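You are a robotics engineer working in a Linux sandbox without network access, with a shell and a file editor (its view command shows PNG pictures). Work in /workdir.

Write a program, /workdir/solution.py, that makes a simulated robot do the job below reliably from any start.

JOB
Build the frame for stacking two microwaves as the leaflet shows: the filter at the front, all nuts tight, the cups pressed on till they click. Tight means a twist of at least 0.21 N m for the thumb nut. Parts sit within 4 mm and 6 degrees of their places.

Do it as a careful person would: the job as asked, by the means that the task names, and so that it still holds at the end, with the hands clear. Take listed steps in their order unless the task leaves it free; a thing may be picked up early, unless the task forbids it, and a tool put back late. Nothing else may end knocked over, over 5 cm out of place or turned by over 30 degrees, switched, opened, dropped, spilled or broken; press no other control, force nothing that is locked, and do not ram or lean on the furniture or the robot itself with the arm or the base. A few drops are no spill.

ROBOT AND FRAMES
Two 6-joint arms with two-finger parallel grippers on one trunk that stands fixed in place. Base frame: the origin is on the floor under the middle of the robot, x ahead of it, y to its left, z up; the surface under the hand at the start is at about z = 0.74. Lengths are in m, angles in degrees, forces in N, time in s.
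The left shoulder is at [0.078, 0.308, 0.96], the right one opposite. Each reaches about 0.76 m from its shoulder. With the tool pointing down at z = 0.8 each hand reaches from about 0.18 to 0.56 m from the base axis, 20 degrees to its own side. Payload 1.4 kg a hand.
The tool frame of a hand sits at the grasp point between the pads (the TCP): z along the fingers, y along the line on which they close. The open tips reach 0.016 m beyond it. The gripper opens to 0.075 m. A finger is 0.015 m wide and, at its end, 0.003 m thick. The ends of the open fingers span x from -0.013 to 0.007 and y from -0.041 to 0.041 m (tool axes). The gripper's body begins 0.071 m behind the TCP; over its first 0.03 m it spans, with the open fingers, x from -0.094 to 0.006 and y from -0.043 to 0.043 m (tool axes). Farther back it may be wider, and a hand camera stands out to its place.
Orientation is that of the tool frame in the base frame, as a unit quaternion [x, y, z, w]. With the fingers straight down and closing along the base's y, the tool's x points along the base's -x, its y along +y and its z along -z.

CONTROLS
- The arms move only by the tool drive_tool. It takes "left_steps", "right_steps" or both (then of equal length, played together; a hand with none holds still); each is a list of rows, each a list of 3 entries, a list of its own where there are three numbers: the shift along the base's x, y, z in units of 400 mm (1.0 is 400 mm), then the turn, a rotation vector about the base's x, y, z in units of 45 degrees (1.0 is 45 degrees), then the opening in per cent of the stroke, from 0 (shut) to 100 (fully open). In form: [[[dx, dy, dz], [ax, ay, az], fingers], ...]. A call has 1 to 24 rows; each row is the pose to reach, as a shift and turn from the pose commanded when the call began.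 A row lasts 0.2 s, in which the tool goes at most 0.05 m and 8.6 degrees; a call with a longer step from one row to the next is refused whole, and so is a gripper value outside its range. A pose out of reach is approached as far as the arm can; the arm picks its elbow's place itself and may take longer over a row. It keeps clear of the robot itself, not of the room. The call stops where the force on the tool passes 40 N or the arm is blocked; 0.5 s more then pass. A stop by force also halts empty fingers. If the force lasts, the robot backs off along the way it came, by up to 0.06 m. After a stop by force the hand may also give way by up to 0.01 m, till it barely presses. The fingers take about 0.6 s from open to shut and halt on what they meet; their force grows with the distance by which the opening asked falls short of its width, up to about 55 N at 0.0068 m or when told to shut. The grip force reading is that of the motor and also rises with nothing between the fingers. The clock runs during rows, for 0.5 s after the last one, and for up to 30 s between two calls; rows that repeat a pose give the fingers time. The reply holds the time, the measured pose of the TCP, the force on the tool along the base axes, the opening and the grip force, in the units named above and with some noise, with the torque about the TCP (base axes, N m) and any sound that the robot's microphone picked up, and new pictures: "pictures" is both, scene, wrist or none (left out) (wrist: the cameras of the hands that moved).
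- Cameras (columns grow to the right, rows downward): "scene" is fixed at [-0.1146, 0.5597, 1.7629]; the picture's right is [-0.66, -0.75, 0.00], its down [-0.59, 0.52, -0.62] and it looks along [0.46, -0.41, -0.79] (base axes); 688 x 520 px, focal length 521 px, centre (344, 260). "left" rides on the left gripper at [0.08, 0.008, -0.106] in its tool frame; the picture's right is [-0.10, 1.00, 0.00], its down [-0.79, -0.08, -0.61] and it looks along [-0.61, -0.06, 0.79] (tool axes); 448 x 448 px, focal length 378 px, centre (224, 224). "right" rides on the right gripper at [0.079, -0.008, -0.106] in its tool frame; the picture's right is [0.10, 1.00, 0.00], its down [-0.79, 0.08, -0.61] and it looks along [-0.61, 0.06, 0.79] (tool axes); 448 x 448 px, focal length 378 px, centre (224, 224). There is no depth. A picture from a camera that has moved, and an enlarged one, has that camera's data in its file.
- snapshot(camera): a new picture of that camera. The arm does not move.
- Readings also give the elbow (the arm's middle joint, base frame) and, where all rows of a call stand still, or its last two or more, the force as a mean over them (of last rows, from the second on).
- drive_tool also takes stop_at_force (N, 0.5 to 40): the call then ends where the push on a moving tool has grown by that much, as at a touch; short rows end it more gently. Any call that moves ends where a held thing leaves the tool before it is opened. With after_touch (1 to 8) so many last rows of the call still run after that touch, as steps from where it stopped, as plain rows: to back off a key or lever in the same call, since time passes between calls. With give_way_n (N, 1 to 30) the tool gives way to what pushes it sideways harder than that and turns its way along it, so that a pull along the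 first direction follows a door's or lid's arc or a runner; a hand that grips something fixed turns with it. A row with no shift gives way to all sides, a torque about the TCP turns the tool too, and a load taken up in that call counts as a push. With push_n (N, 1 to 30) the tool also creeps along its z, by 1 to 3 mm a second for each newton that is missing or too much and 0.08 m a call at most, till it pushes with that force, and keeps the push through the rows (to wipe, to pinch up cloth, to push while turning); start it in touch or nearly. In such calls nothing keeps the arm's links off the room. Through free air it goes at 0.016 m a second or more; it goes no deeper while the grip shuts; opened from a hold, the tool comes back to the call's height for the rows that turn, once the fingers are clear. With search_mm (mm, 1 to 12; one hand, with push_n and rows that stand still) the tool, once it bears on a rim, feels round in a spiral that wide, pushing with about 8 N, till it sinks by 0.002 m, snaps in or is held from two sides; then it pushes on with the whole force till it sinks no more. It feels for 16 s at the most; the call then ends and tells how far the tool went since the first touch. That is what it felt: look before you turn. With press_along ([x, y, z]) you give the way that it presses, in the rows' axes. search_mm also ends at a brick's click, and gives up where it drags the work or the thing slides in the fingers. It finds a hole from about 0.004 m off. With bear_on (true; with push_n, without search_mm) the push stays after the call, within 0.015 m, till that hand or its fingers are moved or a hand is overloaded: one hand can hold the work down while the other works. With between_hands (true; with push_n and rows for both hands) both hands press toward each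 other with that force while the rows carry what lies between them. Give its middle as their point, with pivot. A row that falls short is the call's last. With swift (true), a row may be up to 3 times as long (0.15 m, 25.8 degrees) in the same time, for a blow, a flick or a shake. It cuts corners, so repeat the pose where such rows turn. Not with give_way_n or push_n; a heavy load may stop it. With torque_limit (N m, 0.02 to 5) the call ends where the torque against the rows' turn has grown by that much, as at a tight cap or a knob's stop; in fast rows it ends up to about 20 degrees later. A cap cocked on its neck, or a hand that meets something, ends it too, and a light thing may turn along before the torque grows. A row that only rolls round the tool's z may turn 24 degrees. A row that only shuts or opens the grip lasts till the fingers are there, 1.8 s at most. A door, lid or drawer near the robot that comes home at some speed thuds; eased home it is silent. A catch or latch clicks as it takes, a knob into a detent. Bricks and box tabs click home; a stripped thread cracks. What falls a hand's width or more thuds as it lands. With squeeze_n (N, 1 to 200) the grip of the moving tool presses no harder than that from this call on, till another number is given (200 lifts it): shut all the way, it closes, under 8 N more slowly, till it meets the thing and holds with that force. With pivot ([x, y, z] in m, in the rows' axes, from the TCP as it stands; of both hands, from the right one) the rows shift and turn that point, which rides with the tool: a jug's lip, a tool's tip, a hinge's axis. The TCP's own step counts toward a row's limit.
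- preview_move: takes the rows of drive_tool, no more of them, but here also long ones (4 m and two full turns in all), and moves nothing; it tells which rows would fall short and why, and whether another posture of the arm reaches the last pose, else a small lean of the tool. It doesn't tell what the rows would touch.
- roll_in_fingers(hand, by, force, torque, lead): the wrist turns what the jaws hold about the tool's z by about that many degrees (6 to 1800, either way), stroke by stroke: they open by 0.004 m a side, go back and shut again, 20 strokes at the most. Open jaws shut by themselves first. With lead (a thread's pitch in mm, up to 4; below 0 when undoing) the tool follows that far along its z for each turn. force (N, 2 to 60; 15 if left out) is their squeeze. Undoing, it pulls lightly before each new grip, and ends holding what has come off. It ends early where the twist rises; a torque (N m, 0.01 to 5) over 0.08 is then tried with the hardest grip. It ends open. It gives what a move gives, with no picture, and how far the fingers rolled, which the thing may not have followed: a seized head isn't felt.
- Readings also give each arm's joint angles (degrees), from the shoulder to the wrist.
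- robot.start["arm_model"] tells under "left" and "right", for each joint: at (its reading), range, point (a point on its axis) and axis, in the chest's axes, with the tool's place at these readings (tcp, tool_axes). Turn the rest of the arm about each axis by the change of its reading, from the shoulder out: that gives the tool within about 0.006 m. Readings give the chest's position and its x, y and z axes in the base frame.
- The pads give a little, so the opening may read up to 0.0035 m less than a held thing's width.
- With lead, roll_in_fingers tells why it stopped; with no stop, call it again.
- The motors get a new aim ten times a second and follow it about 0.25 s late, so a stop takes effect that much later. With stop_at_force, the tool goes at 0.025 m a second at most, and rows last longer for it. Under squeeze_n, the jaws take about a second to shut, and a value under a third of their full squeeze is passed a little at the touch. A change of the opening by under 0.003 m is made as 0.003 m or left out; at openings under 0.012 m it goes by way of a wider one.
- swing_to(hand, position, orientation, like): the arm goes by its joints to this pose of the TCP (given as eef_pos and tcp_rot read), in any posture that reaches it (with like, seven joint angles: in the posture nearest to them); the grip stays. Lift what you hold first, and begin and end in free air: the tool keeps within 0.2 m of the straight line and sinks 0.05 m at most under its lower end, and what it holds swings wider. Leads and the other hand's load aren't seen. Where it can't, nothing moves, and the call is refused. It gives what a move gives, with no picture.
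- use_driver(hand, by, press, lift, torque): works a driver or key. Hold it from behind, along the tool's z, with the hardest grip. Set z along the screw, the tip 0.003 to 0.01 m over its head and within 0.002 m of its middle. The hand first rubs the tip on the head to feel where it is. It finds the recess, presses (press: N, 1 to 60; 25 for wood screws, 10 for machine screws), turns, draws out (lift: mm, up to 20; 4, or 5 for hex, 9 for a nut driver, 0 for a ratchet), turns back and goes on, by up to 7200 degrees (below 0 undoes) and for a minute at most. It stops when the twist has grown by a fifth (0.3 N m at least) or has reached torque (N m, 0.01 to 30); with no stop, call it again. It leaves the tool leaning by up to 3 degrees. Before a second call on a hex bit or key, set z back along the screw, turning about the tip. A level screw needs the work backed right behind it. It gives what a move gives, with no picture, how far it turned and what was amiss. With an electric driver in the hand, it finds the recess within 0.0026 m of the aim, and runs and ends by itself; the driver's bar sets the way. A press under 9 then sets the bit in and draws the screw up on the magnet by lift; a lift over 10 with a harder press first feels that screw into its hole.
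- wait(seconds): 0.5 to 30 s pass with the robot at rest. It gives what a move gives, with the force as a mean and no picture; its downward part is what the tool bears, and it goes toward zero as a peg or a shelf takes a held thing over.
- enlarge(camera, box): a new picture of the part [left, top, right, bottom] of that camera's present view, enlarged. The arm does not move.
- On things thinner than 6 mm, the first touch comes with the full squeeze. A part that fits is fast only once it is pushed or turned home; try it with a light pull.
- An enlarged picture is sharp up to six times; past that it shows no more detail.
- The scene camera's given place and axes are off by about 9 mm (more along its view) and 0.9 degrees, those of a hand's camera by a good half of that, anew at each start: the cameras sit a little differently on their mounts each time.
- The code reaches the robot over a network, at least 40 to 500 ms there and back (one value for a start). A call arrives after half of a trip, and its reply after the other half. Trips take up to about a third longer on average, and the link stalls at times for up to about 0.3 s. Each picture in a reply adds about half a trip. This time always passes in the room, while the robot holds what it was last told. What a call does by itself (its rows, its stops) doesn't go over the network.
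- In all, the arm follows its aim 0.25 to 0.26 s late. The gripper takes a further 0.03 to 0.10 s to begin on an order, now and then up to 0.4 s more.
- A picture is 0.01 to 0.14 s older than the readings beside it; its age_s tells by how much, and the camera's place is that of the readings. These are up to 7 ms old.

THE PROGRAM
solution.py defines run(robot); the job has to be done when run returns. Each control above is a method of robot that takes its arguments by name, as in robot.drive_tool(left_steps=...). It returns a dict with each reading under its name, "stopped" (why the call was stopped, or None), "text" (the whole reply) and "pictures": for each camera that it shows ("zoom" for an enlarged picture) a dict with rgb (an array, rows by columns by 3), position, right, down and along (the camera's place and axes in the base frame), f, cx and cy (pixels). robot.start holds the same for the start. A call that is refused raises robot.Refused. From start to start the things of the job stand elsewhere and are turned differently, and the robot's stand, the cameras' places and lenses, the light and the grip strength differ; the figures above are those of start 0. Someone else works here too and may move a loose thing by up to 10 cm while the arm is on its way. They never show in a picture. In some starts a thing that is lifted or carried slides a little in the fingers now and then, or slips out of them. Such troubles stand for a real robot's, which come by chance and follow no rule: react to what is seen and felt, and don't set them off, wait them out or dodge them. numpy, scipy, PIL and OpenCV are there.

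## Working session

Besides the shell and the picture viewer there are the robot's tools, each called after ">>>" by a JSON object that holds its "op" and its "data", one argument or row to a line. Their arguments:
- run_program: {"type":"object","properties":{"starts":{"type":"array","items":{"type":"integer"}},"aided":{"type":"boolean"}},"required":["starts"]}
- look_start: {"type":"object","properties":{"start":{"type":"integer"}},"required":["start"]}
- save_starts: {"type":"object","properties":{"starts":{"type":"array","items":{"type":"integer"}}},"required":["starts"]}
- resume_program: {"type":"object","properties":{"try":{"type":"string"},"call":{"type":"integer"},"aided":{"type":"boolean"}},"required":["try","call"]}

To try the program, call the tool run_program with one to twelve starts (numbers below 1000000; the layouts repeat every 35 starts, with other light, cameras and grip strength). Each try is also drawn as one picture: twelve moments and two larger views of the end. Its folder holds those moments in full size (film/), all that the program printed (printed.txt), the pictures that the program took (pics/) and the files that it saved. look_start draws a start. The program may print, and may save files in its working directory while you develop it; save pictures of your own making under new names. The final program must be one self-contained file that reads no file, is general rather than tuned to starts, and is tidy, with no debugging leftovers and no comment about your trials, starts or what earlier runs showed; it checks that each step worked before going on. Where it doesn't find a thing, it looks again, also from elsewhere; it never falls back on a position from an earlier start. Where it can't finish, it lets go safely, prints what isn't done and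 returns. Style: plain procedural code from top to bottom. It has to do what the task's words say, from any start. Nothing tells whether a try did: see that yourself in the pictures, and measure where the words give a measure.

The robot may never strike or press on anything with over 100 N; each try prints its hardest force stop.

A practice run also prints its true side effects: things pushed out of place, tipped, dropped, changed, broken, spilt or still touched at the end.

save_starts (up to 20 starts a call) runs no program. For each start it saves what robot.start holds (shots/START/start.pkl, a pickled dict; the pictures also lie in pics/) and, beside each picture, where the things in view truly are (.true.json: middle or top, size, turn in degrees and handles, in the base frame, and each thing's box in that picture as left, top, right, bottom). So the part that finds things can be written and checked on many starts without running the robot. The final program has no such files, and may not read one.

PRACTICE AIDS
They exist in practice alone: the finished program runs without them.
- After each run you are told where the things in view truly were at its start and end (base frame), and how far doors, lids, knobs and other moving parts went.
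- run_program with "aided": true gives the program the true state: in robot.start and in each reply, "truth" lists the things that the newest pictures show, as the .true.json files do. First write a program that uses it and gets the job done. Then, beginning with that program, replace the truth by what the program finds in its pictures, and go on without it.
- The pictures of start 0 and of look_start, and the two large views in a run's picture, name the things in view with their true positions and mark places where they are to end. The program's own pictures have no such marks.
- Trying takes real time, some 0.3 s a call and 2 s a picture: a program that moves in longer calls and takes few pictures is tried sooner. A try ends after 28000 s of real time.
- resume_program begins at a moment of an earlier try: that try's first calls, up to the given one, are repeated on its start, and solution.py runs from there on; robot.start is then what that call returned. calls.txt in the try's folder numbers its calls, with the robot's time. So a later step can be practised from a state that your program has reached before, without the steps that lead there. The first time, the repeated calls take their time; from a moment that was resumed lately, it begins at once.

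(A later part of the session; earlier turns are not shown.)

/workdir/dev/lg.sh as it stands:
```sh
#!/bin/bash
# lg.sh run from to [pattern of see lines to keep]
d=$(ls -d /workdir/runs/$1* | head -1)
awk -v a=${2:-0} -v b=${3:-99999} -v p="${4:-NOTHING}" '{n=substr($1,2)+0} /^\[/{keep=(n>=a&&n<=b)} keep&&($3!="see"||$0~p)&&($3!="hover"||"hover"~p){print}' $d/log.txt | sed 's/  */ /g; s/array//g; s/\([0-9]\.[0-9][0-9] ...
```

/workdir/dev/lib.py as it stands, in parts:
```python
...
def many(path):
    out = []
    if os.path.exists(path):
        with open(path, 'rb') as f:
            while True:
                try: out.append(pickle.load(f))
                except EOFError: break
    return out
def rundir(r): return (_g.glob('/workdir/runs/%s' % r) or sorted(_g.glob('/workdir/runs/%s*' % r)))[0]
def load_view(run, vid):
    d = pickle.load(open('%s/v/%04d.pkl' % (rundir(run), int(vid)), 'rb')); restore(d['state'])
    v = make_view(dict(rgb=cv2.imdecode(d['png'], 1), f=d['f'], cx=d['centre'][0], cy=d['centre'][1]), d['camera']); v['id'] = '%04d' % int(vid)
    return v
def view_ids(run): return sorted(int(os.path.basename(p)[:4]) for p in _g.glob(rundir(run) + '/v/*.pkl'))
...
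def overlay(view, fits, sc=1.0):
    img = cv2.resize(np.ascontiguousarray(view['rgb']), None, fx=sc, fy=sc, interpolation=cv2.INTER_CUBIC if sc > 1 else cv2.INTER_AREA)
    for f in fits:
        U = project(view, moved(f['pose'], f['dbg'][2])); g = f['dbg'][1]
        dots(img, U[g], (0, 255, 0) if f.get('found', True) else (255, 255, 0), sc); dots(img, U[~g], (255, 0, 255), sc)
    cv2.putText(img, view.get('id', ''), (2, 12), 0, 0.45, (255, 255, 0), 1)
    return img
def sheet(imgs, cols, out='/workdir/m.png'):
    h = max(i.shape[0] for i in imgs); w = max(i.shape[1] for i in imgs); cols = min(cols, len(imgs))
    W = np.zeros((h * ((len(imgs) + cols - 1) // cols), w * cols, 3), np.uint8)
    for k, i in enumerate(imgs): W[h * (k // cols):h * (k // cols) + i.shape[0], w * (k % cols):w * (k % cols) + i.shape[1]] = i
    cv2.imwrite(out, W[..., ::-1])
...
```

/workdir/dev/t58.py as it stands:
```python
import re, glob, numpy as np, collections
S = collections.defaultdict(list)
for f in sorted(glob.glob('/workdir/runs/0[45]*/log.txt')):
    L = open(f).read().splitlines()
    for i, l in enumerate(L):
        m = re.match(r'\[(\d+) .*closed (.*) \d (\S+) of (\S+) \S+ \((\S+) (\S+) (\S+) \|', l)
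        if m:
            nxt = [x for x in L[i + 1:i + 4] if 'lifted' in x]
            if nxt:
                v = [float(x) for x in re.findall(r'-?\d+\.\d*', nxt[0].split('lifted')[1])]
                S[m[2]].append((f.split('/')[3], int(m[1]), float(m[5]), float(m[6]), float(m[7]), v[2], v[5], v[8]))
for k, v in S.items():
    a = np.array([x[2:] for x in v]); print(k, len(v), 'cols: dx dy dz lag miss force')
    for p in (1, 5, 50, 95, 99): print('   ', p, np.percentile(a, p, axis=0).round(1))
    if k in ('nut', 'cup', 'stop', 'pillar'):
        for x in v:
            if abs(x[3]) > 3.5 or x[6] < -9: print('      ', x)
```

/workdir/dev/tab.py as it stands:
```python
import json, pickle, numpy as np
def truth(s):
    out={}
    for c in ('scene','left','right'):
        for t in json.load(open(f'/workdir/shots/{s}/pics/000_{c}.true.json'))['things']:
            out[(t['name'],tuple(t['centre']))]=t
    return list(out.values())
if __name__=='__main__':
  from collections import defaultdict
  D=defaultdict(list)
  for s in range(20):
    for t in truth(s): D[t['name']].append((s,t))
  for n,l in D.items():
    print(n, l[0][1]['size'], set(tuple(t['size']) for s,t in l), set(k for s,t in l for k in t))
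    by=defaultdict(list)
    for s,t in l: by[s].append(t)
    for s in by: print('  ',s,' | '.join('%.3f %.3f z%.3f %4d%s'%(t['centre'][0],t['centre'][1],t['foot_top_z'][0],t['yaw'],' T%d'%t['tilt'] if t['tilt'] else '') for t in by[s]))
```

```bash
cd /workdir; cat src/45_discover.py src/88_cups.py
```

```text
# ---------------------------------------------------------------- finding the small parts by their colour

COLOUR = {'pillar': 'blue', 'nut': 'orange', 'cup': 'black', 'stop': 'red'}
# The ways in which each kind can rest on a level top, the usual one first.
PANEL_RESTS = [shift(z=0.032), shift(z=0.0015) @ turn(0, 90)]
RESTS = {
    'pillar': [shift(z=0.025), shift(z=0.02) @ turn(0, 90)],
    'nut': [shift(z=0.00725), shift(z=0.0145) @ turn(0, 90), shift(z=0.00725) @ turn(0, 180)],
    'cup': [shift(z=0.009), shift(z=0.02) @ turn(0, 90)],
    'stop': [shift(z=0.0245), shift(z=0.007) @ turn(1, 90), shift(z=0.018) @ turn(0, 90), shift(z=0.0245) @ turn(0, 180)],
    'rail': [shift(z=z) for z in (0.025, 0.005, 0.058)], 'short vent': PANEL_RESTS, 'long vent': PANEL_RESTS, 'filter': PANEL_RESTS,
}
COMPASS = ring(0, 0, 0, 1, 16)[:-1, :2]


def new_name(kind):
    return next('%s %d' % (kind, number) for number in range(1, 99) if '%s %d' % (kind, number) not in BODY)


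def carried(poses, points):
    """The points as each of several poses places them."""
    return points @ poses[:, :3, :3].transpose(0, 2, 1) + poses[:, None, :3, 3]


def outlines(view, kind, poses):
    """For poses in the camera's frame: the pixel of the part's middle, and the steps from it to its outline."""
    pixels = project(view, carried(poses, SHAPE[kind]['corners']))
    rims = np.take_along_axis(pixels, np.argmax(pixels @ COMPASS.T, axis=1)[:, :, None], axis=1)
    middles = project(view, poses[:, None, :3, 3])
    return middles, np.concatenate([rims, (rims + np.roll(rims, 1, axis=1)) / 2], axis=1) - middles


def sample(image, pixels):
    return cv2.remap(image, np.float32(pixels - 0.5), None, cv2.INTER_LINEAR, borderMode=cv2.BORDER_REPLICATE)


def colour_share(view, name, pose, rings=(0.45, 0.8)):
    """How much of a part at this pose in the room shows its colour, and how much of it is in sight."""
    kind, camera = BODY[name]['kind'], where(view['camera'])
    local = inverse(camera) @ pose
    middles, steps = outlines(view, kind, local[None])
    pixels = np.concatenate([middles + steps * share for share in rings], axis=1)
    points = np.c_[(pixels[0] - view['centre']) / view['f'], np.ones(pixels.shape[1])] * local[2, 3]
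    seen = in_picture(view, points) & in_sight(view, moved(camera, points), name)
    return sample(colour_mask(view, COLOUR[kind]), pixels)[0][seen].sum() / max(seen.sum(), 1), seen.mean()


def rest_guesses(view, kind, pixels, level):
    """For each way of resting, the pose on a level whose outline best fits the colour round some pixels."""
    mask = cv2.GaussianBlur(colour_mask(view, COLOUR[kind]), (0, 0), 1.5)
    back, guesses = inverse(where(view['camera'])), []
    for rest in RESTS[kind]:
        places = on_level(view, pixels[RANDOM.integers(len(pixels), size=300)], level + rest[2, 3])
        tries = np.c_[places[:, :2], RANDOM.normal((level, 0, 0, 0), (0, 0.02, 0.02, 9), (300, 4))]
        for scatter in (1, 0.6, 0.35, 0.2):
            poses = np.tile(np.eye(4), (len(tries), 1, 1))
            poses[:, :3, :3] = Rotation.from_euler('ZYX', tries[:, :2:-1]).as_matrix()
            poses[:, :3, 3] = tries[:, :3]
            middles, steps = outlines(view, kind, back @ poses @ rest)
            scores = sum(weight * sample(mask, middles + steps * share).mean(axis=1)
                         for share, weight in ((0.5, 0.3), (0.88, 0.7), (1.14, -0.6)))
            scores -= np.sum((tries[:, 3:5] / 0.9) ** 2, axis=1) + ((tries[:, 2] - level) / 0.05) ** 2
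            order = np.argsort(-scores)
            tries = np.repeat(tries[order[:10]], 15, axis=0)
            tries[np.arange(150) % 15 > 0] += RANDOM.normal(0, (0.004, 0.004, 0.003, 0.1, 0.1, 0.3), (140, 6)) * scatter
        guesses.append((scores[order[0]] + 0.08 * (not guesses), poses[order[0]] @ rest))
    return sorted(guesses, key=lambda guess: -guess[0])


def enter_part(view, kind, pixels, level):
    """Fits a new part of this kind round some pixels, and enters it if it is borne out."""
    name, fits = new_name(kind), []
    for _ in range(2):
        guesses = rest_guesses(view, kind, pixels, level)
        for score, pose in guesses:
            if score > max(0.8 if kind == 'cup' else 0.55, guesses[0][0] - 0.2):
                put_body(name, kind, None, pose, spread(5, 5, 5, 8, 8, 8))
                fit = match(view, name, [pose], spread(1.5, 1.5, 1.5, 5, 5, 5))
                if fit:
                    fits.append((fit['support'] + score, pose, fit))
        if not fits or any(fit['support'] > 0.75 for *_, fit in fits):
            break
    if fits:
        _, pose, fit = max(fits, key=lambda entry: entry[0])
        put_body(name, kind, None, pose, spread(5, 5, 5, 8, 8, 8))
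        pose = where(view['camera']) @ fit['pose']
        share, seen = colour_share(view, name, pose)
        beside = colour_share(view, name, pose, (1.2, 1.35))[0]
        found = fit['support'] > 0.6 and share > 0.8 and seen > 0.7 and beside < (0.25 if kind == 'cup' else 0.45)
        dbg_sight(view, name, dict(fit, note='new %s share %.2f seen %.2f beside %.2f' % (['%.2f' % g[0] for g in guesses], share, seen, beside)), found)  #dbg
        if found:
            fuse(name, view['camera'], fit['pose'], fit['information'], fit['pull'])
            return
    if name in BODY:
        forget(name)


def loose(kind):
    return [name for name, body in BODY.items() if body['kind'] == kind and body['parent'] is None]


def built():
    return [name for name in things() if BODY[name]['parent'] == 'plate']


def all_known(kind):
    return sum(BODY[name]['kind'] == kind for name in things()) >= sum(step[0] == kind for step in STEPS)


def over_rails(points):
    """Which points lie over the built-in rails."""
    x, y, _ = np.abs(moved(inverse(where('plate')), points)).T
    return (x < 0.24) & (np.abs(y - 0.23) < 0.035) & any(BODY[name]['kind'] == 'rail' for name in built())


def discover(view, kind, on_rails):
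    """Enters the unknown parts of a kind that lie on the table, or else on the rails."""
    eye, level = where(view['camera'])[:3, 3], TABLE + (0.066 if on_rails else 0.004)
    pixels = np.argwhere(colour_mask(view, COLOUR[kind])[2::4, 2::4])[:, ::-1] * 4 + 2.5
    points = on_level(view, pixels, level + 0.008)
    keep = (np.abs(points - (0.47, 0, TABLE)) < (0.37, 0.85, 1)).all(axis=1) & (np.linalg.norm(points - eye, axis=1) < 0.6)
    if on_rails:
        keep &= over_rails(points)
    elif kind == 'stop':  # the plate's label is red too
        keep &= (np.abs(moved(inverse(where('plate')), points)[:, :2] - (-0.09, 0)) > (0.036, 0.086)).any(axis=1)
    for _ in range(6):
        keep[keep] = in_sight(view, points[keep])
        for name in things():
            if BODY[name]['kind'] == kind:
                keep[keep] = ~hidden(eye, on_level(view, pixels[keep], TABLE), body_solids(name, MM))
        if keep.sum() < 8 or not FILTER['free']:
            break
        gaps = np.linalg.norm(points[keep][::keep.sum() // 200 + 1, None] - points, axis=2)
        near = gaps[np.argmax((keep & (gaps < 0.015)).sum(axis=1) - 0.3 * (keep & (gaps < 0.05)).sum(axis=1))]
        if (keep & (near < 0.02)).sum() >= 6:
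            enter_part(view, kind, pixels[keep & (near < 0.02)], level)
        keep &= near > 0.025


def review(view, kinds=COLOUR):
    """Brings the loose small parts up to date: measures them, forgets those that are gone, enters new ones."""
    for kind in kinds:
        for name in loose(kind):
            if colour_share(view, name, where(name))[1] > 0.6:
                sight(view, name, support=0.45)
                if colour_share(view, name, where(name))[0] < 0.7:
                    forget(name)
        discover(view, kind, False)
        if not all_known(kind):
            discover(view, kind, True)


# ---------------------------------------------------------------- finding the rails and panels by their edges

def evidence_in(view):
    """What a view tells for and against edges, by direction and pixel, with its straight lines and dark places."""
    grid = np.dstack(np.meshgrid(*map(np.arange, view['size']))) + np.float32(0.5)
    near = 1 / (1 + np.sum((edge_map(view) - grid) ** 2, axis=3, dtype=np.float32) / 6)
    coarse = grid[4::8, 4::8]
    clear = in_sight(view, on_level(view, coarse.reshape(-1, 2), TABLE + 0.04)).reshape(coarse.shape[:2])
    clear = cv2.erode(cv2.resize(np.float32(clear), view['size']), np.ones((7, 7)), borderValue=0)
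    lines = cv2.HoughLinesP(view['contours'] * np.uint8(clear), 1, DEG / 2, 35, minLineLength=45, maxLineGap=4)
    return dict(edges=np.float16([(layer - cv2.blur(layer, (31, 31)) - 0.12) * clear for layer in near]),
                dark=(colour_mask(view, 'black') - 0.5) * clear, pose=where(view['camera']),
                lines=[[on_level(view, ends.reshape(2, 2) + 0.5, level) for level in (0, 1e-3)]
                       for ends in (lines if lines is not None else ())],
                **{key: view[key] for key in ('f', 'centre', 'size')})


def long_scores(seen, kind, rest, poses):
    """How well one view's evidence bears out a long part at each of some places."""
    form = SHAPE[kind]
    heights = moved(rest, form['points'])[:, 2]
    odds = np.random.default_rng(0).random(len(heights)) * np.bincount(form['groups'])[form['groups']] ** 0.4
    pick = np.argsort(odds + 99 * (heights < heights.min() + MM / 2))[:200]
    local = inverse(seen['pose']) @ poses @ rest
    pixels = project(seen, carried(local, form['points'][pick]))
    steps = project(seen, carried(local, form['points'][pick] + form['tangents'][pick] * MM)) - pixels
    direction = np.round(np.arctan2(-steps[..., 0], steps[..., 1]) / math.pi * 12).astype(int) % 12
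    column, row = np.moveaxis(np.clip(pixels, 0, seen['size'] - 1).astype(int), 2, 0)
    scores = seen['edges'][direction, row, column].mean(axis=1, dtype=float)
    if kind == 'filter':
        inside = project(seen, carried(local, block(np.linspace(-0.21, 0.21, 30), (0,), (-0.005, 0.018))))
        column, row = np.moveaxis(np.clip(inside, 0, seen['size'] - 1).astype(int), 2, 0)
        scores += 0.4 * seen['dark'][row, column].mean(axis=1)
    return scores


def long_guess(evidence, kind, rest, near, reach):
    """The best place for a long part within a reach (along, across, degrees) of a place, with its score."""
    corners = moved(rest, SHAPE[kind]['corners'][:8])
    offsets = block(np.arange(-0.6, 0.6, 0.008) * SHAPE[kind]['size'], np.unique(corners[:, 1]), (corners[:, 2].max(),))
    places = [np.zeros((0, 4, 4))]
    for seen in evidence:
        poses = [np.zeros((0, 4, 4))]
        for low, high in seen['lines']:
            a, b = low + (high - low) * (TABLE + offsets[0, 2]) / 1e-3
            for flip in (0, 180):
                line = shift(*(a + b) / 2) @ turn(2, math.atan2(b[1] - a[1], b[0] - a[0]) / DEG + flip)
                if angle_between(line, near) < reach[2]:
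                    centres = moved(line, -offsets)
                    within = (np.abs(moved(inverse(near), centres)[:, :2]) < reach[:2]).all(axis=1)
                    centres = centres[within & (centres[:, 0] > 0.168)]
                    poses.append(np.tile(line, (len(centres), 1, 1)))
                    poses[-1][:, :3, 3] = centres
        poses = np.concatenate(poses)
        places.append(poses[np.argsort(-long_scores(seen, kind, rest, poses))[:150]])
    places = np.concatenate(places)
    for scatter in (1, 0.7, 0.4, 0.3) if len(places) else ():
        scores = sum(long_scores(seen, kind, rest, places) for seen in evidence)
        best = places[np.argsort(-scores)[:20]]
        places = np.array([pose @ twist(RANDOM.normal(0, (0.003, 0.002, 0.001, 0, 0, 0.012)) * scatter * (i > 0))
                           for pose in best for i in range(15)])
    return (scores.max(), best[0] @ rest) if len(places) else (0.0, None)


# ---------------------------------------------------------------- pressing a cup on

def press_on(robot, hand, name, place):
    """Presses a cup that stands on its peg, with the fingertips in its hollow, harder and harder till it clicks."""
    tool = touch(robot, hand, name, (0, 0, 1.5 * MM))
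    SOUNDS.clear()
    for force in (5, 10, 18, 21, 24, 27, 30, 33):
        reply = press(robot, hand, SHUT_TIP, -force * UP, force > 10)
        dbg_log('press', force, (miss(hand, tool, SHUT_TIP) / MM).round(1), ARM[hand]['force'])  #dbg
        if SOUNDS or reply['stopped'] or np.abs(miss(hand, tool, SHUT_TIP)).max() > 9 * MM:
            break
    relax(robot, hand)
    withdraw(robot, hand, 0.05)
    if not any(word in sound for sound in SOUNDS for word in ('snap', 'click')):
        raise Setback('a cup does not click')
```

```bash
cd /workdir; python3 dev/t58.py 2>&1 | tail -40; grep -n "@5[5-7][0-9]\|^ *5[5-7][0-9] " runs/052_start47/log.txt | head -5; bash dev/lg.sh 052_start47 553 580 | head -60
```

```text
       ('052_start47', 202, -0.9, 0.58, -1.17, -3.8396, -18.1319, 0.3)
       ('052_start50', 124, -4.62, -0.8, -1.51, 1.2408, -24.742, -1.2)
stop 80 cols: dx dy dz lag miss force
    1 [ -3.6  -2.5  -1.9 -20.6  -7.7  -2.9]
    5 [ -3.4  -2.1  -0.9 -17.2  -6.6  -2.5]
    50 [ -1.7  -0.4   0.4 -11.1  -3.   -1.6]
    95 [ 1.4  1.3  2.6 -3.7  0.3 -0.6]
    99 [ 4.   2.2  3.7  0.9  1.9 -0.2]
       ('052_start43', 902, -0.9, -1.04, 0.9, -21.1423, -9.6712, -1.5)
long vent 66 cols: dx dy dz lag miss force
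    1 [ -7.4  -6.   -5.6 -50.6 -15.2  -4.9]
    5 [ -5.   -4.6  -4.8 -47.8 -11.3  -4.3]
    50 [  2.8  -1.1  -1.9 -29.6   3.3  -3.3]
    95 [  6.    2.9   1.4 -11.5  12.9  -1.6]
    99 [ 7.3  3.4  2.8 -5.8 16.2 -1.3]
short vent 85 cols: dx dy dz lag miss force
    1 [ -2.8  -1.6  -1.9 -23.  -24.8  -8. ]
    5 [ -1.6  -0.9  -1.1 -14.2  -6.9  -3.3]
    50 [  0.5  -0.1   0.6 -10.5  -3.   -2.4]
    95 [ 2.3  0.9  2.9 -6.6 -0.2 -1.1]
    99 [ 3.2  2.   3.1 -3.7  0.7 -0.9]
filter 38 cols: dx dy dz lag miss force
    1 [ -4.2  -9.9  -4.8 -22.7 -19.  -12.5]
    5 [ -2.8  -5.   -3.3 -11.   -6.1  -3.3]
    50 [ 0.2 -0.4  0.8 -8.  -2.3 -2.1]
    95 [ 1.8  6.2  2.1 -5.1  5.9 -1.1]
    99 [ 2.   8.   2.2 -4.4 18.5 -0.5]
rail 80 cols: dx dy dz lag miss force
    1 [ -2.2  -1.5  -1.7 -40.5  -9.6  -9.9]
    5 [ -1.9  -1.3  -1.5 -28.5  -8.7  -7.4]
    50 [  0.8  -0.1   0.7 -19.9  -4.8  -6.3]
    95 [  1.9   0.7   2.  -14.8   4.3  -5.5]
    99 [  2.2   1.    2.4 -14.1   7.2  -5.3]
cup 91 cols: dx dy dz lag miss force
    1 [ -4.3  -2.1  -1.5 -14.5  -9.   -2.5]
    5 [ -4.1  -1.3  -0.9 -12.9  -7.4  -2.4]
    50 [-1.7  0.1  0.9 -9.6 -2.2 -1.6]
    95 [ 1.9  1.3  3.4 -6.5  1.1 -0.8]
    99 [ 2.6  2.3  4.3 -5.8  1.7 -0.2]
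       ('052_start50', 865, 1.28, 0.96, 4.92, -13.8839, -10.3214, -1.8)
[554 1020s] FOLLOW left 150.0 0.88 n 608 sur 0.9 (0.64 0.16 -0.13 | 0.08 -0.02 -0.20)
[554 1020s] SEATED? rail 2 True [[-0.3, -0.5, -1.0], [-0.3, -0.8, -1.1]] 0.45
[555 1022s] CHECKPOINT 11 nut real 1635
[555 1022s] grasp nut 3 24 1.3 ('left', 'steep 22', 29, 'lean 0', ([ 1., 0., 15.]), ([-52., 51., 80., 47., 69., -82.]))
[558 1032s] FOLLOW left 150.0 0.95 n 278 sur 2.7 (-3.21 1.28 -0.82 | 0.41 -0.06 -0.33)
[558 1032s] grasp nut 3 24 1.3 ('left', 'steep 22', 29, 'lean 0', ([ 1., 0., 15.]), ([-52., 50., 81., 45., 68., -80.]))
[562 1044s] closed nut 3 29.3 of 28.6 16.2 (2.08 -6.41 2.30 | 0.95 0.33 -0.53)
[563 1046s] lifted [ -7.19 -5.78 -22.21] [ -7.83 -9.86 -17.13] [-0.8 -2.6 -5.8]
[568 1055s] at [[-5.3, 0.6, 15.9]] [-1.8 -0.2 0.1]
[571 1063s] at [[1.7, 1.2, 6.5]] [2.7 0.6 0.4]
[576 1071s] SEATED? nut 3 True [[0.2, 0.2, 1.3]] 2.38
[576 1071s] strokes 40 135.0
[580 1084s] stroke 0 7.3 [-2.1 -0. -0.6] 29.3 14.5 0.03 [-5.3 -1.8 -1.3]
```

```bash
cd /workdir; python3 dev/t58.py 2>&1 | grep -A14 "^nut"; cat dev/show.py | head -30; ls runs/052_start47/pics | sed -n '1,400p' | awk -F_ '$1>=555 && $1<=568' | grep png
```

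```text
nut 107 cols: dx dy dz lag miss force
    1 [ -3.8  -4.   -1.6 -13.   -8.1  -3.6]
    5 [ -2.6  -1.4  -0.5 -11.7  -5.8  -2.8]
    50 [ 0.3  0.1  1.5 -7.5 -2.8 -1.8]
    95 [ 2.3  1.7  2.9 -4.6  0.7 -1.1]
    99 [ 2.8  2.   3.7 -3.   1.8 -0.7]
       ('046_start36', 716, 0.85, -4.17, 0.37, -4.6464, -0.0181, -1.6)
       ('052_start47', 562, 2.08, -6.41, 2.3, -22.2151, -17.1302, -5.8)
pillar 218 cols: dx dy dz lag miss force
    1 [ -4.1  -2.2  -1.6 -22.1 -24.7  -3.3]
    5 [ -3.5  -1.5  -1.3 -17.9 -14.7  -3. ]
    50 [-0.7  0.   0.6 -7.9 -2.7 -1.9]
    95 [ 2.2  1.7  2.8  1.7  0.2 -0.6]
    99 [2.8 2.2 3.9 3.7 2.2 0. ]
       ('041_start37', 113, 1.8, 0.29, 2.61, -7.2118, -11.4072, -0.4)
import sys
exec(open('/workdir/dev/lib.py').read())
run, cols, sc = sys.argv[1], int(sys.argv[2]), float(sys.argv[3]); imgs = []
for a in sys.argv[4:]:
    ids = [i for i in view_ids(run) if int(a.split('-')[0]) <= i <= int(a.split('-')[-1])]
    for i in ids:
        v = load_view(run, i); imgs.append(overlay(v, many('%s/v/%04d.fit' % (rundir(run), i)), sc))
sheet(imgs, cols)
```

```bash
cd /workdir; python3 dev/show.py 052_start47 3 1.2 555-570; ls runs/052_start47/v | sed -n '1,2000p' | grep -E "^05(5[0-9]|6[0-9]|70)" | tr '\n' ' '
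```

```text
0550.fit 0550.pkl 0554.fit 0554.pkl 0558.fit 0558.pkl 0564.fit 0564.pkl 0566.fit 0566.pkl 0568.fit 0568.pkl 
```

View /workdir/m.png

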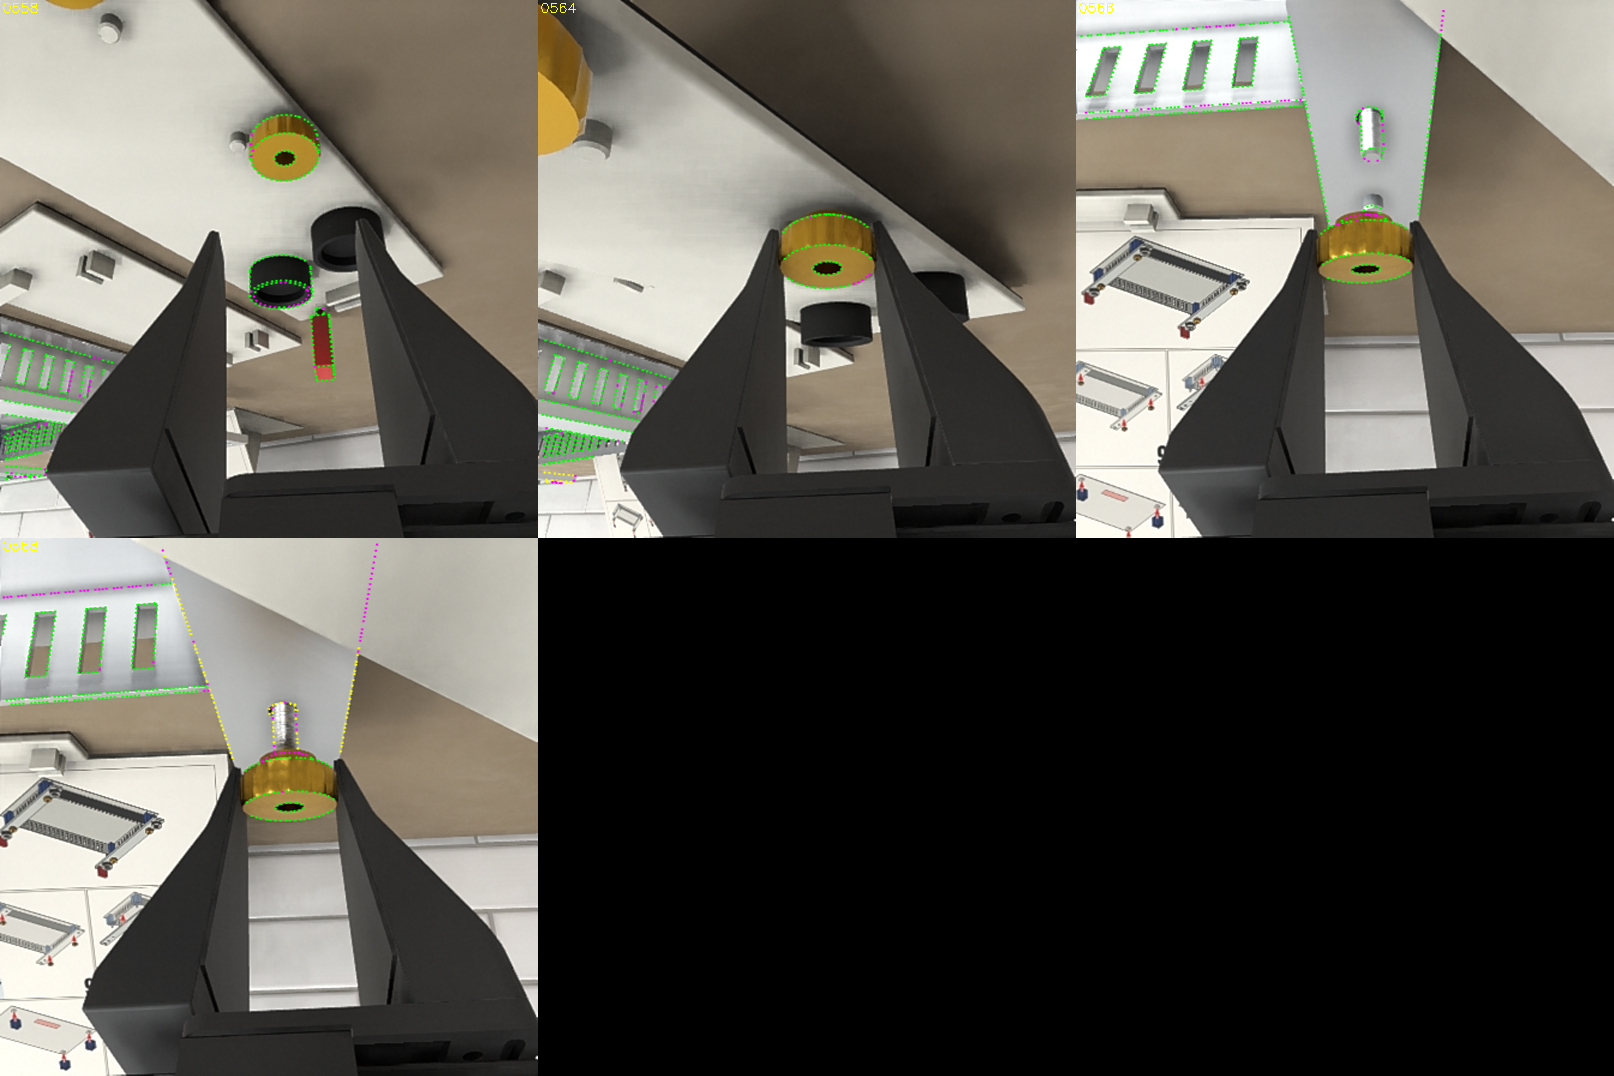

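```bash
cd /workdir; grep -h "SETBACK" runs/05[02]_start*/log.txt | sed 's/^\[[^]]*\] //' | sort | uniq -c | sort -rn; grep "left the tool" runs/0[45]*_start*/log.txt | cut -c1-220 | head -40; cat dev/calls.py
```

```text
     19 SETBACK a cup does not click
     17 SETBACK no nut is to be found
     17 SETBACK a filter does not go in
     11 SETBACK a stop is out of reach
      9 SETBACK a cup is not where it was
      8 SETBACK a nut is not where it was
      6 SETBACK the fingers do not get round a long vent
      5 SETBACK a stop is not where it was
      5 SETBACK a pillar is not where it was
      4 SETBACK a stop is not between the fingers
      3 SETBACK the pillar in the hand cannot be made out
      3 SETBACK the nut in the hand cannot be made out
      3 SETBACK a pillar does not go in
      3 SETBACK a nut slipped out of the fingers
      3 SETBACK a filter is out of reach
      2 SETBACK the hand is stopped at a nut
      2 SETBACK a stop cannot be taken so that it fits
      2 SETBACK a nut is not between the fingers
      1 SETBACK a stop slipped out of the fingers
      1 SETBACK a stop does not go in
      1 SETBACK a pillar slipped out of the fingers
      1 SETBACK a pillar is not between the fingers
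      1 SETBACK a pillar does not sit in its place
      1 SETBACK a nut is out of reach
      1 SETBACK a nut does not sit in its place
      1 SETBACK a long vent does not go in
      1 SETBACK a cup slipped out of the fingers
      1 SETBACK a cup does not sit in its place
runs/041_start37/log.txt:[83 158s]   REPLY drive_tool stopped in row 6 (left hand): the held thing left the tool; the commanded pose is now the measured one ['stopped in row 6 (left hand): the held thing left the tool; t
runs/041_start41/log.txt:[158 331s]   REPLY drive_tool stopped in row 9 (right hand): the held thing left the tool; the commanded pose is now the measured one ['stopped in row 9 (right hand): the held thing left the tool
runs/046_start37/log.txt:[896 1650s]   REPLY drive_tool stopped in row 9 (left hand): the held thing left the tool; the commanded pose is now the measured one ['stopped in row 9 (left hand): the held thing left the tool;
runs/046_start37/log.txt:[905 1671s]   REPLY drive_tool stopped in row 9 (left hand): the held thing left the tool; the commanded pose is now the measured one ['stopped in row 9 (left hand): the held thing left the tool;
runs/046_start39/log.txt:[489 933s]   REPLY drive_tool stopped in row 13 (left hand): the held thing left the tool; the commanded pose is now the measured one ['heard: thud, thud', 'stopped in row 13 (left hand): the hel
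runs/047_start42/log.txt:[142 286s]   REPLY drive_tool stopped in row 6 (right hand): the held thing left the tool; the commanded pose is now the measured one ['stopped in row 6 (right hand): the held thing left the tool
runs/048_start37/log.txt:[104 198s]   REPLY drive_tool stopped in row 7 (left hand): the held thing left the tool; the commanded pose is now the measured one ['stopped in row 7 (left hand): the held thing left the tool; 
runs/048_start41/log.txt:[225 487s]   REPLY drive_tool stopped in row 7 (right hand): the held thing left the tool; the commanded pose is now the measured one ['stopped in row 7 (right hand): the held thing left the tool
runs/050_start45/log.txt:[1023 2312s]   REPLY drive_tool stopped in row 20 (right hand): the held thing left the tool; the commanded pose is now the measured one ['stopped in row 20 (right hand): the held thing left the 
runs/050_start47/log.txt:[792 1740s]   REPLY drive_tool stopped in row 5 (left hand): the held thing left the tool; the commanded pose is now the measured one ['stopped in row 5 (left hand): the held thing left the tool;
runs/050_start49/log.txt:[739 1801s]   REPLY drive_tool stopped in row 6 (right hand): the held thing left the tool; the commanded pose is now the measured one ['stopped in row 6 (right hand): the held thing left the too
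runs/050_start53/log.txt:[106 213s]   REPLY drive_tool stopped in row 8 (left hand): the held thing left the tool; the commanded pose is now the measured one ['stopped in row 8 (left hand): the held thing left the tool; 
runs/052_start45/log.txt:[548 1054s]   REPLY drive_tool stopped in row 5 (left hand): the held thing left the tool; the commanded pose is now the measured one ['stopped in row 5 (left hand): the held thing left the tool;
runs/052_start49/log.txt:[659 1566s]   REPLY drive_tool stopped in row 6 (right hand): the held thing left the tool; the commanded pose is now the measured one ['stopped in row 6 (right hand): the held thing left the too
import sys
exec(open('/workdir/dev/lib.py').read())
run, hand, a, b = sys.argv[1], sys.argv[2], int(sys.argv[3]), int(sys.argv[4])
for c in many(rundir(run) + '/calls.pkl'):
    if a <= c['n'] <= b and c['control'] not in ('snapshot', 'enlarge'):
        A = c['arms'][hand]; d = untwist(inverse(A['command']) @ A['read'])
        print(c['n'], '%.0f' % c['t'], c['control'][:5], (A['read'][:3, 3] / MM).round(1), 'lag', ((A['read'][:3, 3] - A['command'][:3, 3]) / MM).round(1), (d[3:] / DEG).round(1), 'F', A['force'], 'T', A['torque'], 'o %.1f' % (A['opening'] / MM), A['squeeze'])
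```

```bash
cd /workdir; bash dev/lg.sh 052_start36 912 930 | cut -c1-200 | head -24; echo; bash dev/lg.sh 052_start50 936 952 | cut -c1-200| head -24; echo; bash dev/lg.sh 052_start51 842 858 | cut -c1-200| head -24
```

```text
[912 2253s] CHECKPOINT 20 stop real 4298
[912 2253s] grasp stop 1 2 2.8 ('right', 'steep 37', 35, 'lean 0', ([ 8., 0., 22.]), ([-44., 19., 136., 15., 126., 70.]))
[915 2262s] grasp stop 1 2 2.5 ('right', 'steep 37', 35, 'lean 0', ([ 8., 0., 22.]), ([-44., 19., 135., 16., 127., 72.]))
[920 2275s] closed stop 1 0.0 of 35.2 45.2 (2.91 -2.11 2.71 | 0.23 0.32 -0.53)
[922 2279s] SETBACK a stop is not between the fingers
[924 2284s] grasp stop 1 2 inf None
[924 2284s] grasp stop 1 216 inf None
[926 2298s] grasp stop 1 2 inf None
[926 2298s] grasp stop 1 216 inf None
[928 2314s] grasp stop 1 2 inf None
[928 2314s] grasp stop 1 216 7.9 ('right', 'steep 47', 35, 'lean 0', ([-9., 0., 27.]), ([-30., 31., 133., 26., 137., 103.]))
[930 2325s] grasp stop 1 2 5.4 ('right', 'steep 37', 35, 'lean 0', ([10., 0., 24.]), ([-22., 40., 128., 25., 126., -69.]))

[936 2271s] FOLLOW left 150.0 0.98 n 141 sur 1.4 (-1.45 1.68 -0.30 | 0.29 -0.06 -0.35)
[936 2271s] SEATED? stop 2 True [[1.3, -0.6, 0.2]] 1.38
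[937 2273s] CHECKPOINT 20 stop real 4532
[937 2273s] grasp stop 1 2 10.5 ('right', 'steep 51', 29, 'lean 0', ([-9., -0., 26.]), ([ 34., 55., 80., 50., 141., 56.]))
[940 2285s] grasp stop 1 2 10.3 ('right', 'steep 51', 29, 'lean 0', ([-9., -0., 30.]), ([ 35., 55., 80., 50., 140., 57.]))
[944 2298s] closed stop 1 13.2 of 29.0 24.6 (-0.81 -1.33 2.34 | 0.22 -0.59 -0.22)
[946 2302s] SETBACK a stop is not between the fingers
[948 2306s] grasp stop 1 2 inf None
[948 2306s] grasp stop 1 216 8.2 ('right', 'steep 8', 35, 'lean 0', ([13., 0., 13.]), ([15., 53., 78., 44., 95., 44.]))
[950 2319s] grasp stop 1 2 inf None
[950 2319s] grasp stop 1 2 inf None
[950 2319s] grasp stop 1 216 7.5 ('right', 'steep 8', 35, 'lean 0', ([13., 0., 13.]), ([16., 53., 78., 44., 95., 44.]))

[844 1930s] grasp stop 2 2 4.2 ('left', 'steep 26', 37, 'lean 0', ([ 5., 0., 20.]), ([-58., 3., 153., 10., 112., 52.]))
[850 1946s] closed stop 2 0.0 of 37.4 0.1 (0.04 0.53 1.30 | -0.01 0.16 0.16)
[852 1949s] SETBACK a stop is not between the fingers
[854 1953s] grasp stop 2 2 inf None
[854 1953s] grasp stop 2 216 inf None
[856 1968s] grasp stop 2 2 inf None
[856 1968s] grasp stop 2 216 7.1 ('left', 'steep 7', 35, 'lean 0', ([-13., 0., 13.]), ([-70., 22., 138., 25., 86., 25.]))
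[858 1977s] grasp stop 2 2 inf None
[858 1977s] grasp stop 2 2 inf None
[858 1977s] grasp stop 2 216 7.1 ('left', 'steep 8', 35, 'lean 0', ([-13., 0., 13.]), ([-69., 24., 135., 28., 89., 27.]))
```

```bash
cd /workdir; python3 - <<'E'
exec(open('/workdir/dev/lib.py').read())
imgs=[]
for run,a,b in (('052_start36',913,926),('052_start51',838,856),('052_start50',938,950)):
    ids=[i for i in view_ids(run) if a<=i<=b]
    print(run,ids)
    for i in ids[-4:][:3] if run!='052_start51' else ids[-4:][:3]:
        v=load_view(run,i); imgs.append(overlay(v, many('%s/v/%04d.fit' % (rundir(run), i)), 1.0))
sheet(imgs,3)
E
python3 dev/calls.py 052_start36 right 915 922;  python3 dev/calls.py 052_start51 left 844 852
```

```text
052_start36 [915, 924, 926]
052_start51 [840, 844, 854, 856]
052_start50 [940, 948, 950]
915 2262 drive [ 238.9 -526.7  839.1] lag [3.8 1.  1.4] [-0.6  0.6 -0.3] F [-1.1  0.3  1.4] T [0.05, 0.0, 0.05] o 48.7 0.0
916 2265 drive [ 236.1 -530.5  829.7] lag [ 1.  -2.8 -8. ] [0.1 0.2 0.5] F [-1.1  0.6  1.2] T [0.03, 0.03, 0.0] o 48.7 0.1
917 2267 drive [ 229.4 -542.2  800. ] lag [ -3.3 -10.4 -28.2] [-0.4  0.4  0. ] F [0.6 0.2 1. ] T [0.02, 0.06, -0.05] o 48.7 0.2
918 2268 drive [ 224.  -550.   785.7] lag [ -2.8  -8.8 -11.3] [-0.2 -0.3  0.6] F [0.6 1.2 1.5] T [0.0, 0.04, -0.04] o 48.7 0.1
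919 2271 drive [ 225.4 -550.2  785.3] lag [ 3.2 -1.1  2.1] [-0.4 -0.5  0.1] F [-0.5  1.7 -0.8] T [-0.01, 0.01, -0.01] o 48.7 0.1
920 2275 drive [ 224.3 -550.3  784. ] lag [ 1.   0.1 -0.2] [-0.2 -0.1  0. ] F [-0.4 -0.1  0.9] T [0.03, 0.0, -0.03] o 0.0 45.2
921 2276 drive [ 224.  -550.   783.9] lag [ 0.7  0.4 -0.3] [-0.1 -0.2 -0. ] F [-1.   0.2 -0.4] T [0.01, -0.02, 0.01] o 49.4 0.0
922 2279 drive [ 241.3 -526.5  841.9] lag [18.  23.9 57.7] [-0.1  0.   0.3] F [-0.6 -0.1 -0.9] T [0.01, -0.02, 0.01] o 49.4 0.1
844 1930 drive [156.3 490.3 842.4] lag [-0.8 -1.3  1.9] [0.6 0.3 0.4] F [0.9 0.3 1. ] T [-0.04, 0.03, -0.02] o 51.7 0.1
845 1933 drive [156.7 491.8 835.4] lag [-0.4  0.2 -5.1] [ 0.2 -1.7 -1.6] F [-0.5  0.2  1.3] T [-0.06, 0.06, -0.02] o 51.7 0.0
846 1935 drive [152.7 500.4 802.3] lag [ -4.7   8.7 -31.5] [-0.   0.3  0.2] F [ 1.5 -0.5  0.6] T [-0.05, 0.01, 0.0] o 51.7 0.1
847 1937 drive [148.6 505.8 786.5] lag [ -4.3   6.7 -13.8] [ 0.1 -0.4 -0.5] F [ 1.7 -0.5  0.9] T [0.03, 0.01, 0.03] o 51.7 0.1
848 1939 drive [150.9 507.4 786.5] lag [1.7 2.2 1.7] [ 0.1 -0.2 -0.2] F [ 0.6 -1.  -0.1] T [-0.01, 0.02, 0.05] o 51.7 0.1
849 1942 drive [152.2 509.3 788.5] lag [0.9 2.1 2.8] [ 0.4 -0.5 -0.3] F [ 0.4 -0.1  1.4] T [-0.03, 0.02, 0.02] o 51.7 0.0
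850 1946 drive [151.6 508.9 787.4] lag [-0.8  1.   0.8] [ 0.2 -0.1 -0.1] F [1.  0.8 0.2] T [-0.03, 0.01, -0.01] o 0.0 0.1
851 1947 drive [151.5 509.  787.3] lag [-0.9  1.1  0.7] [ 0.3 -0.3  0.1] F [0.4 0.  0.3] T [-0.01, 0.02, 0.01] o 51.0 0.1
852 1949 drive [161.2 490.  849.6] lag [  8.8 -17.9  63. ] [ 0.7 -0.3 -0.4] F [ 0.1  0.3 -0.5] T [-0.03, -0.05, -0.04] o 51.0 0.1
```

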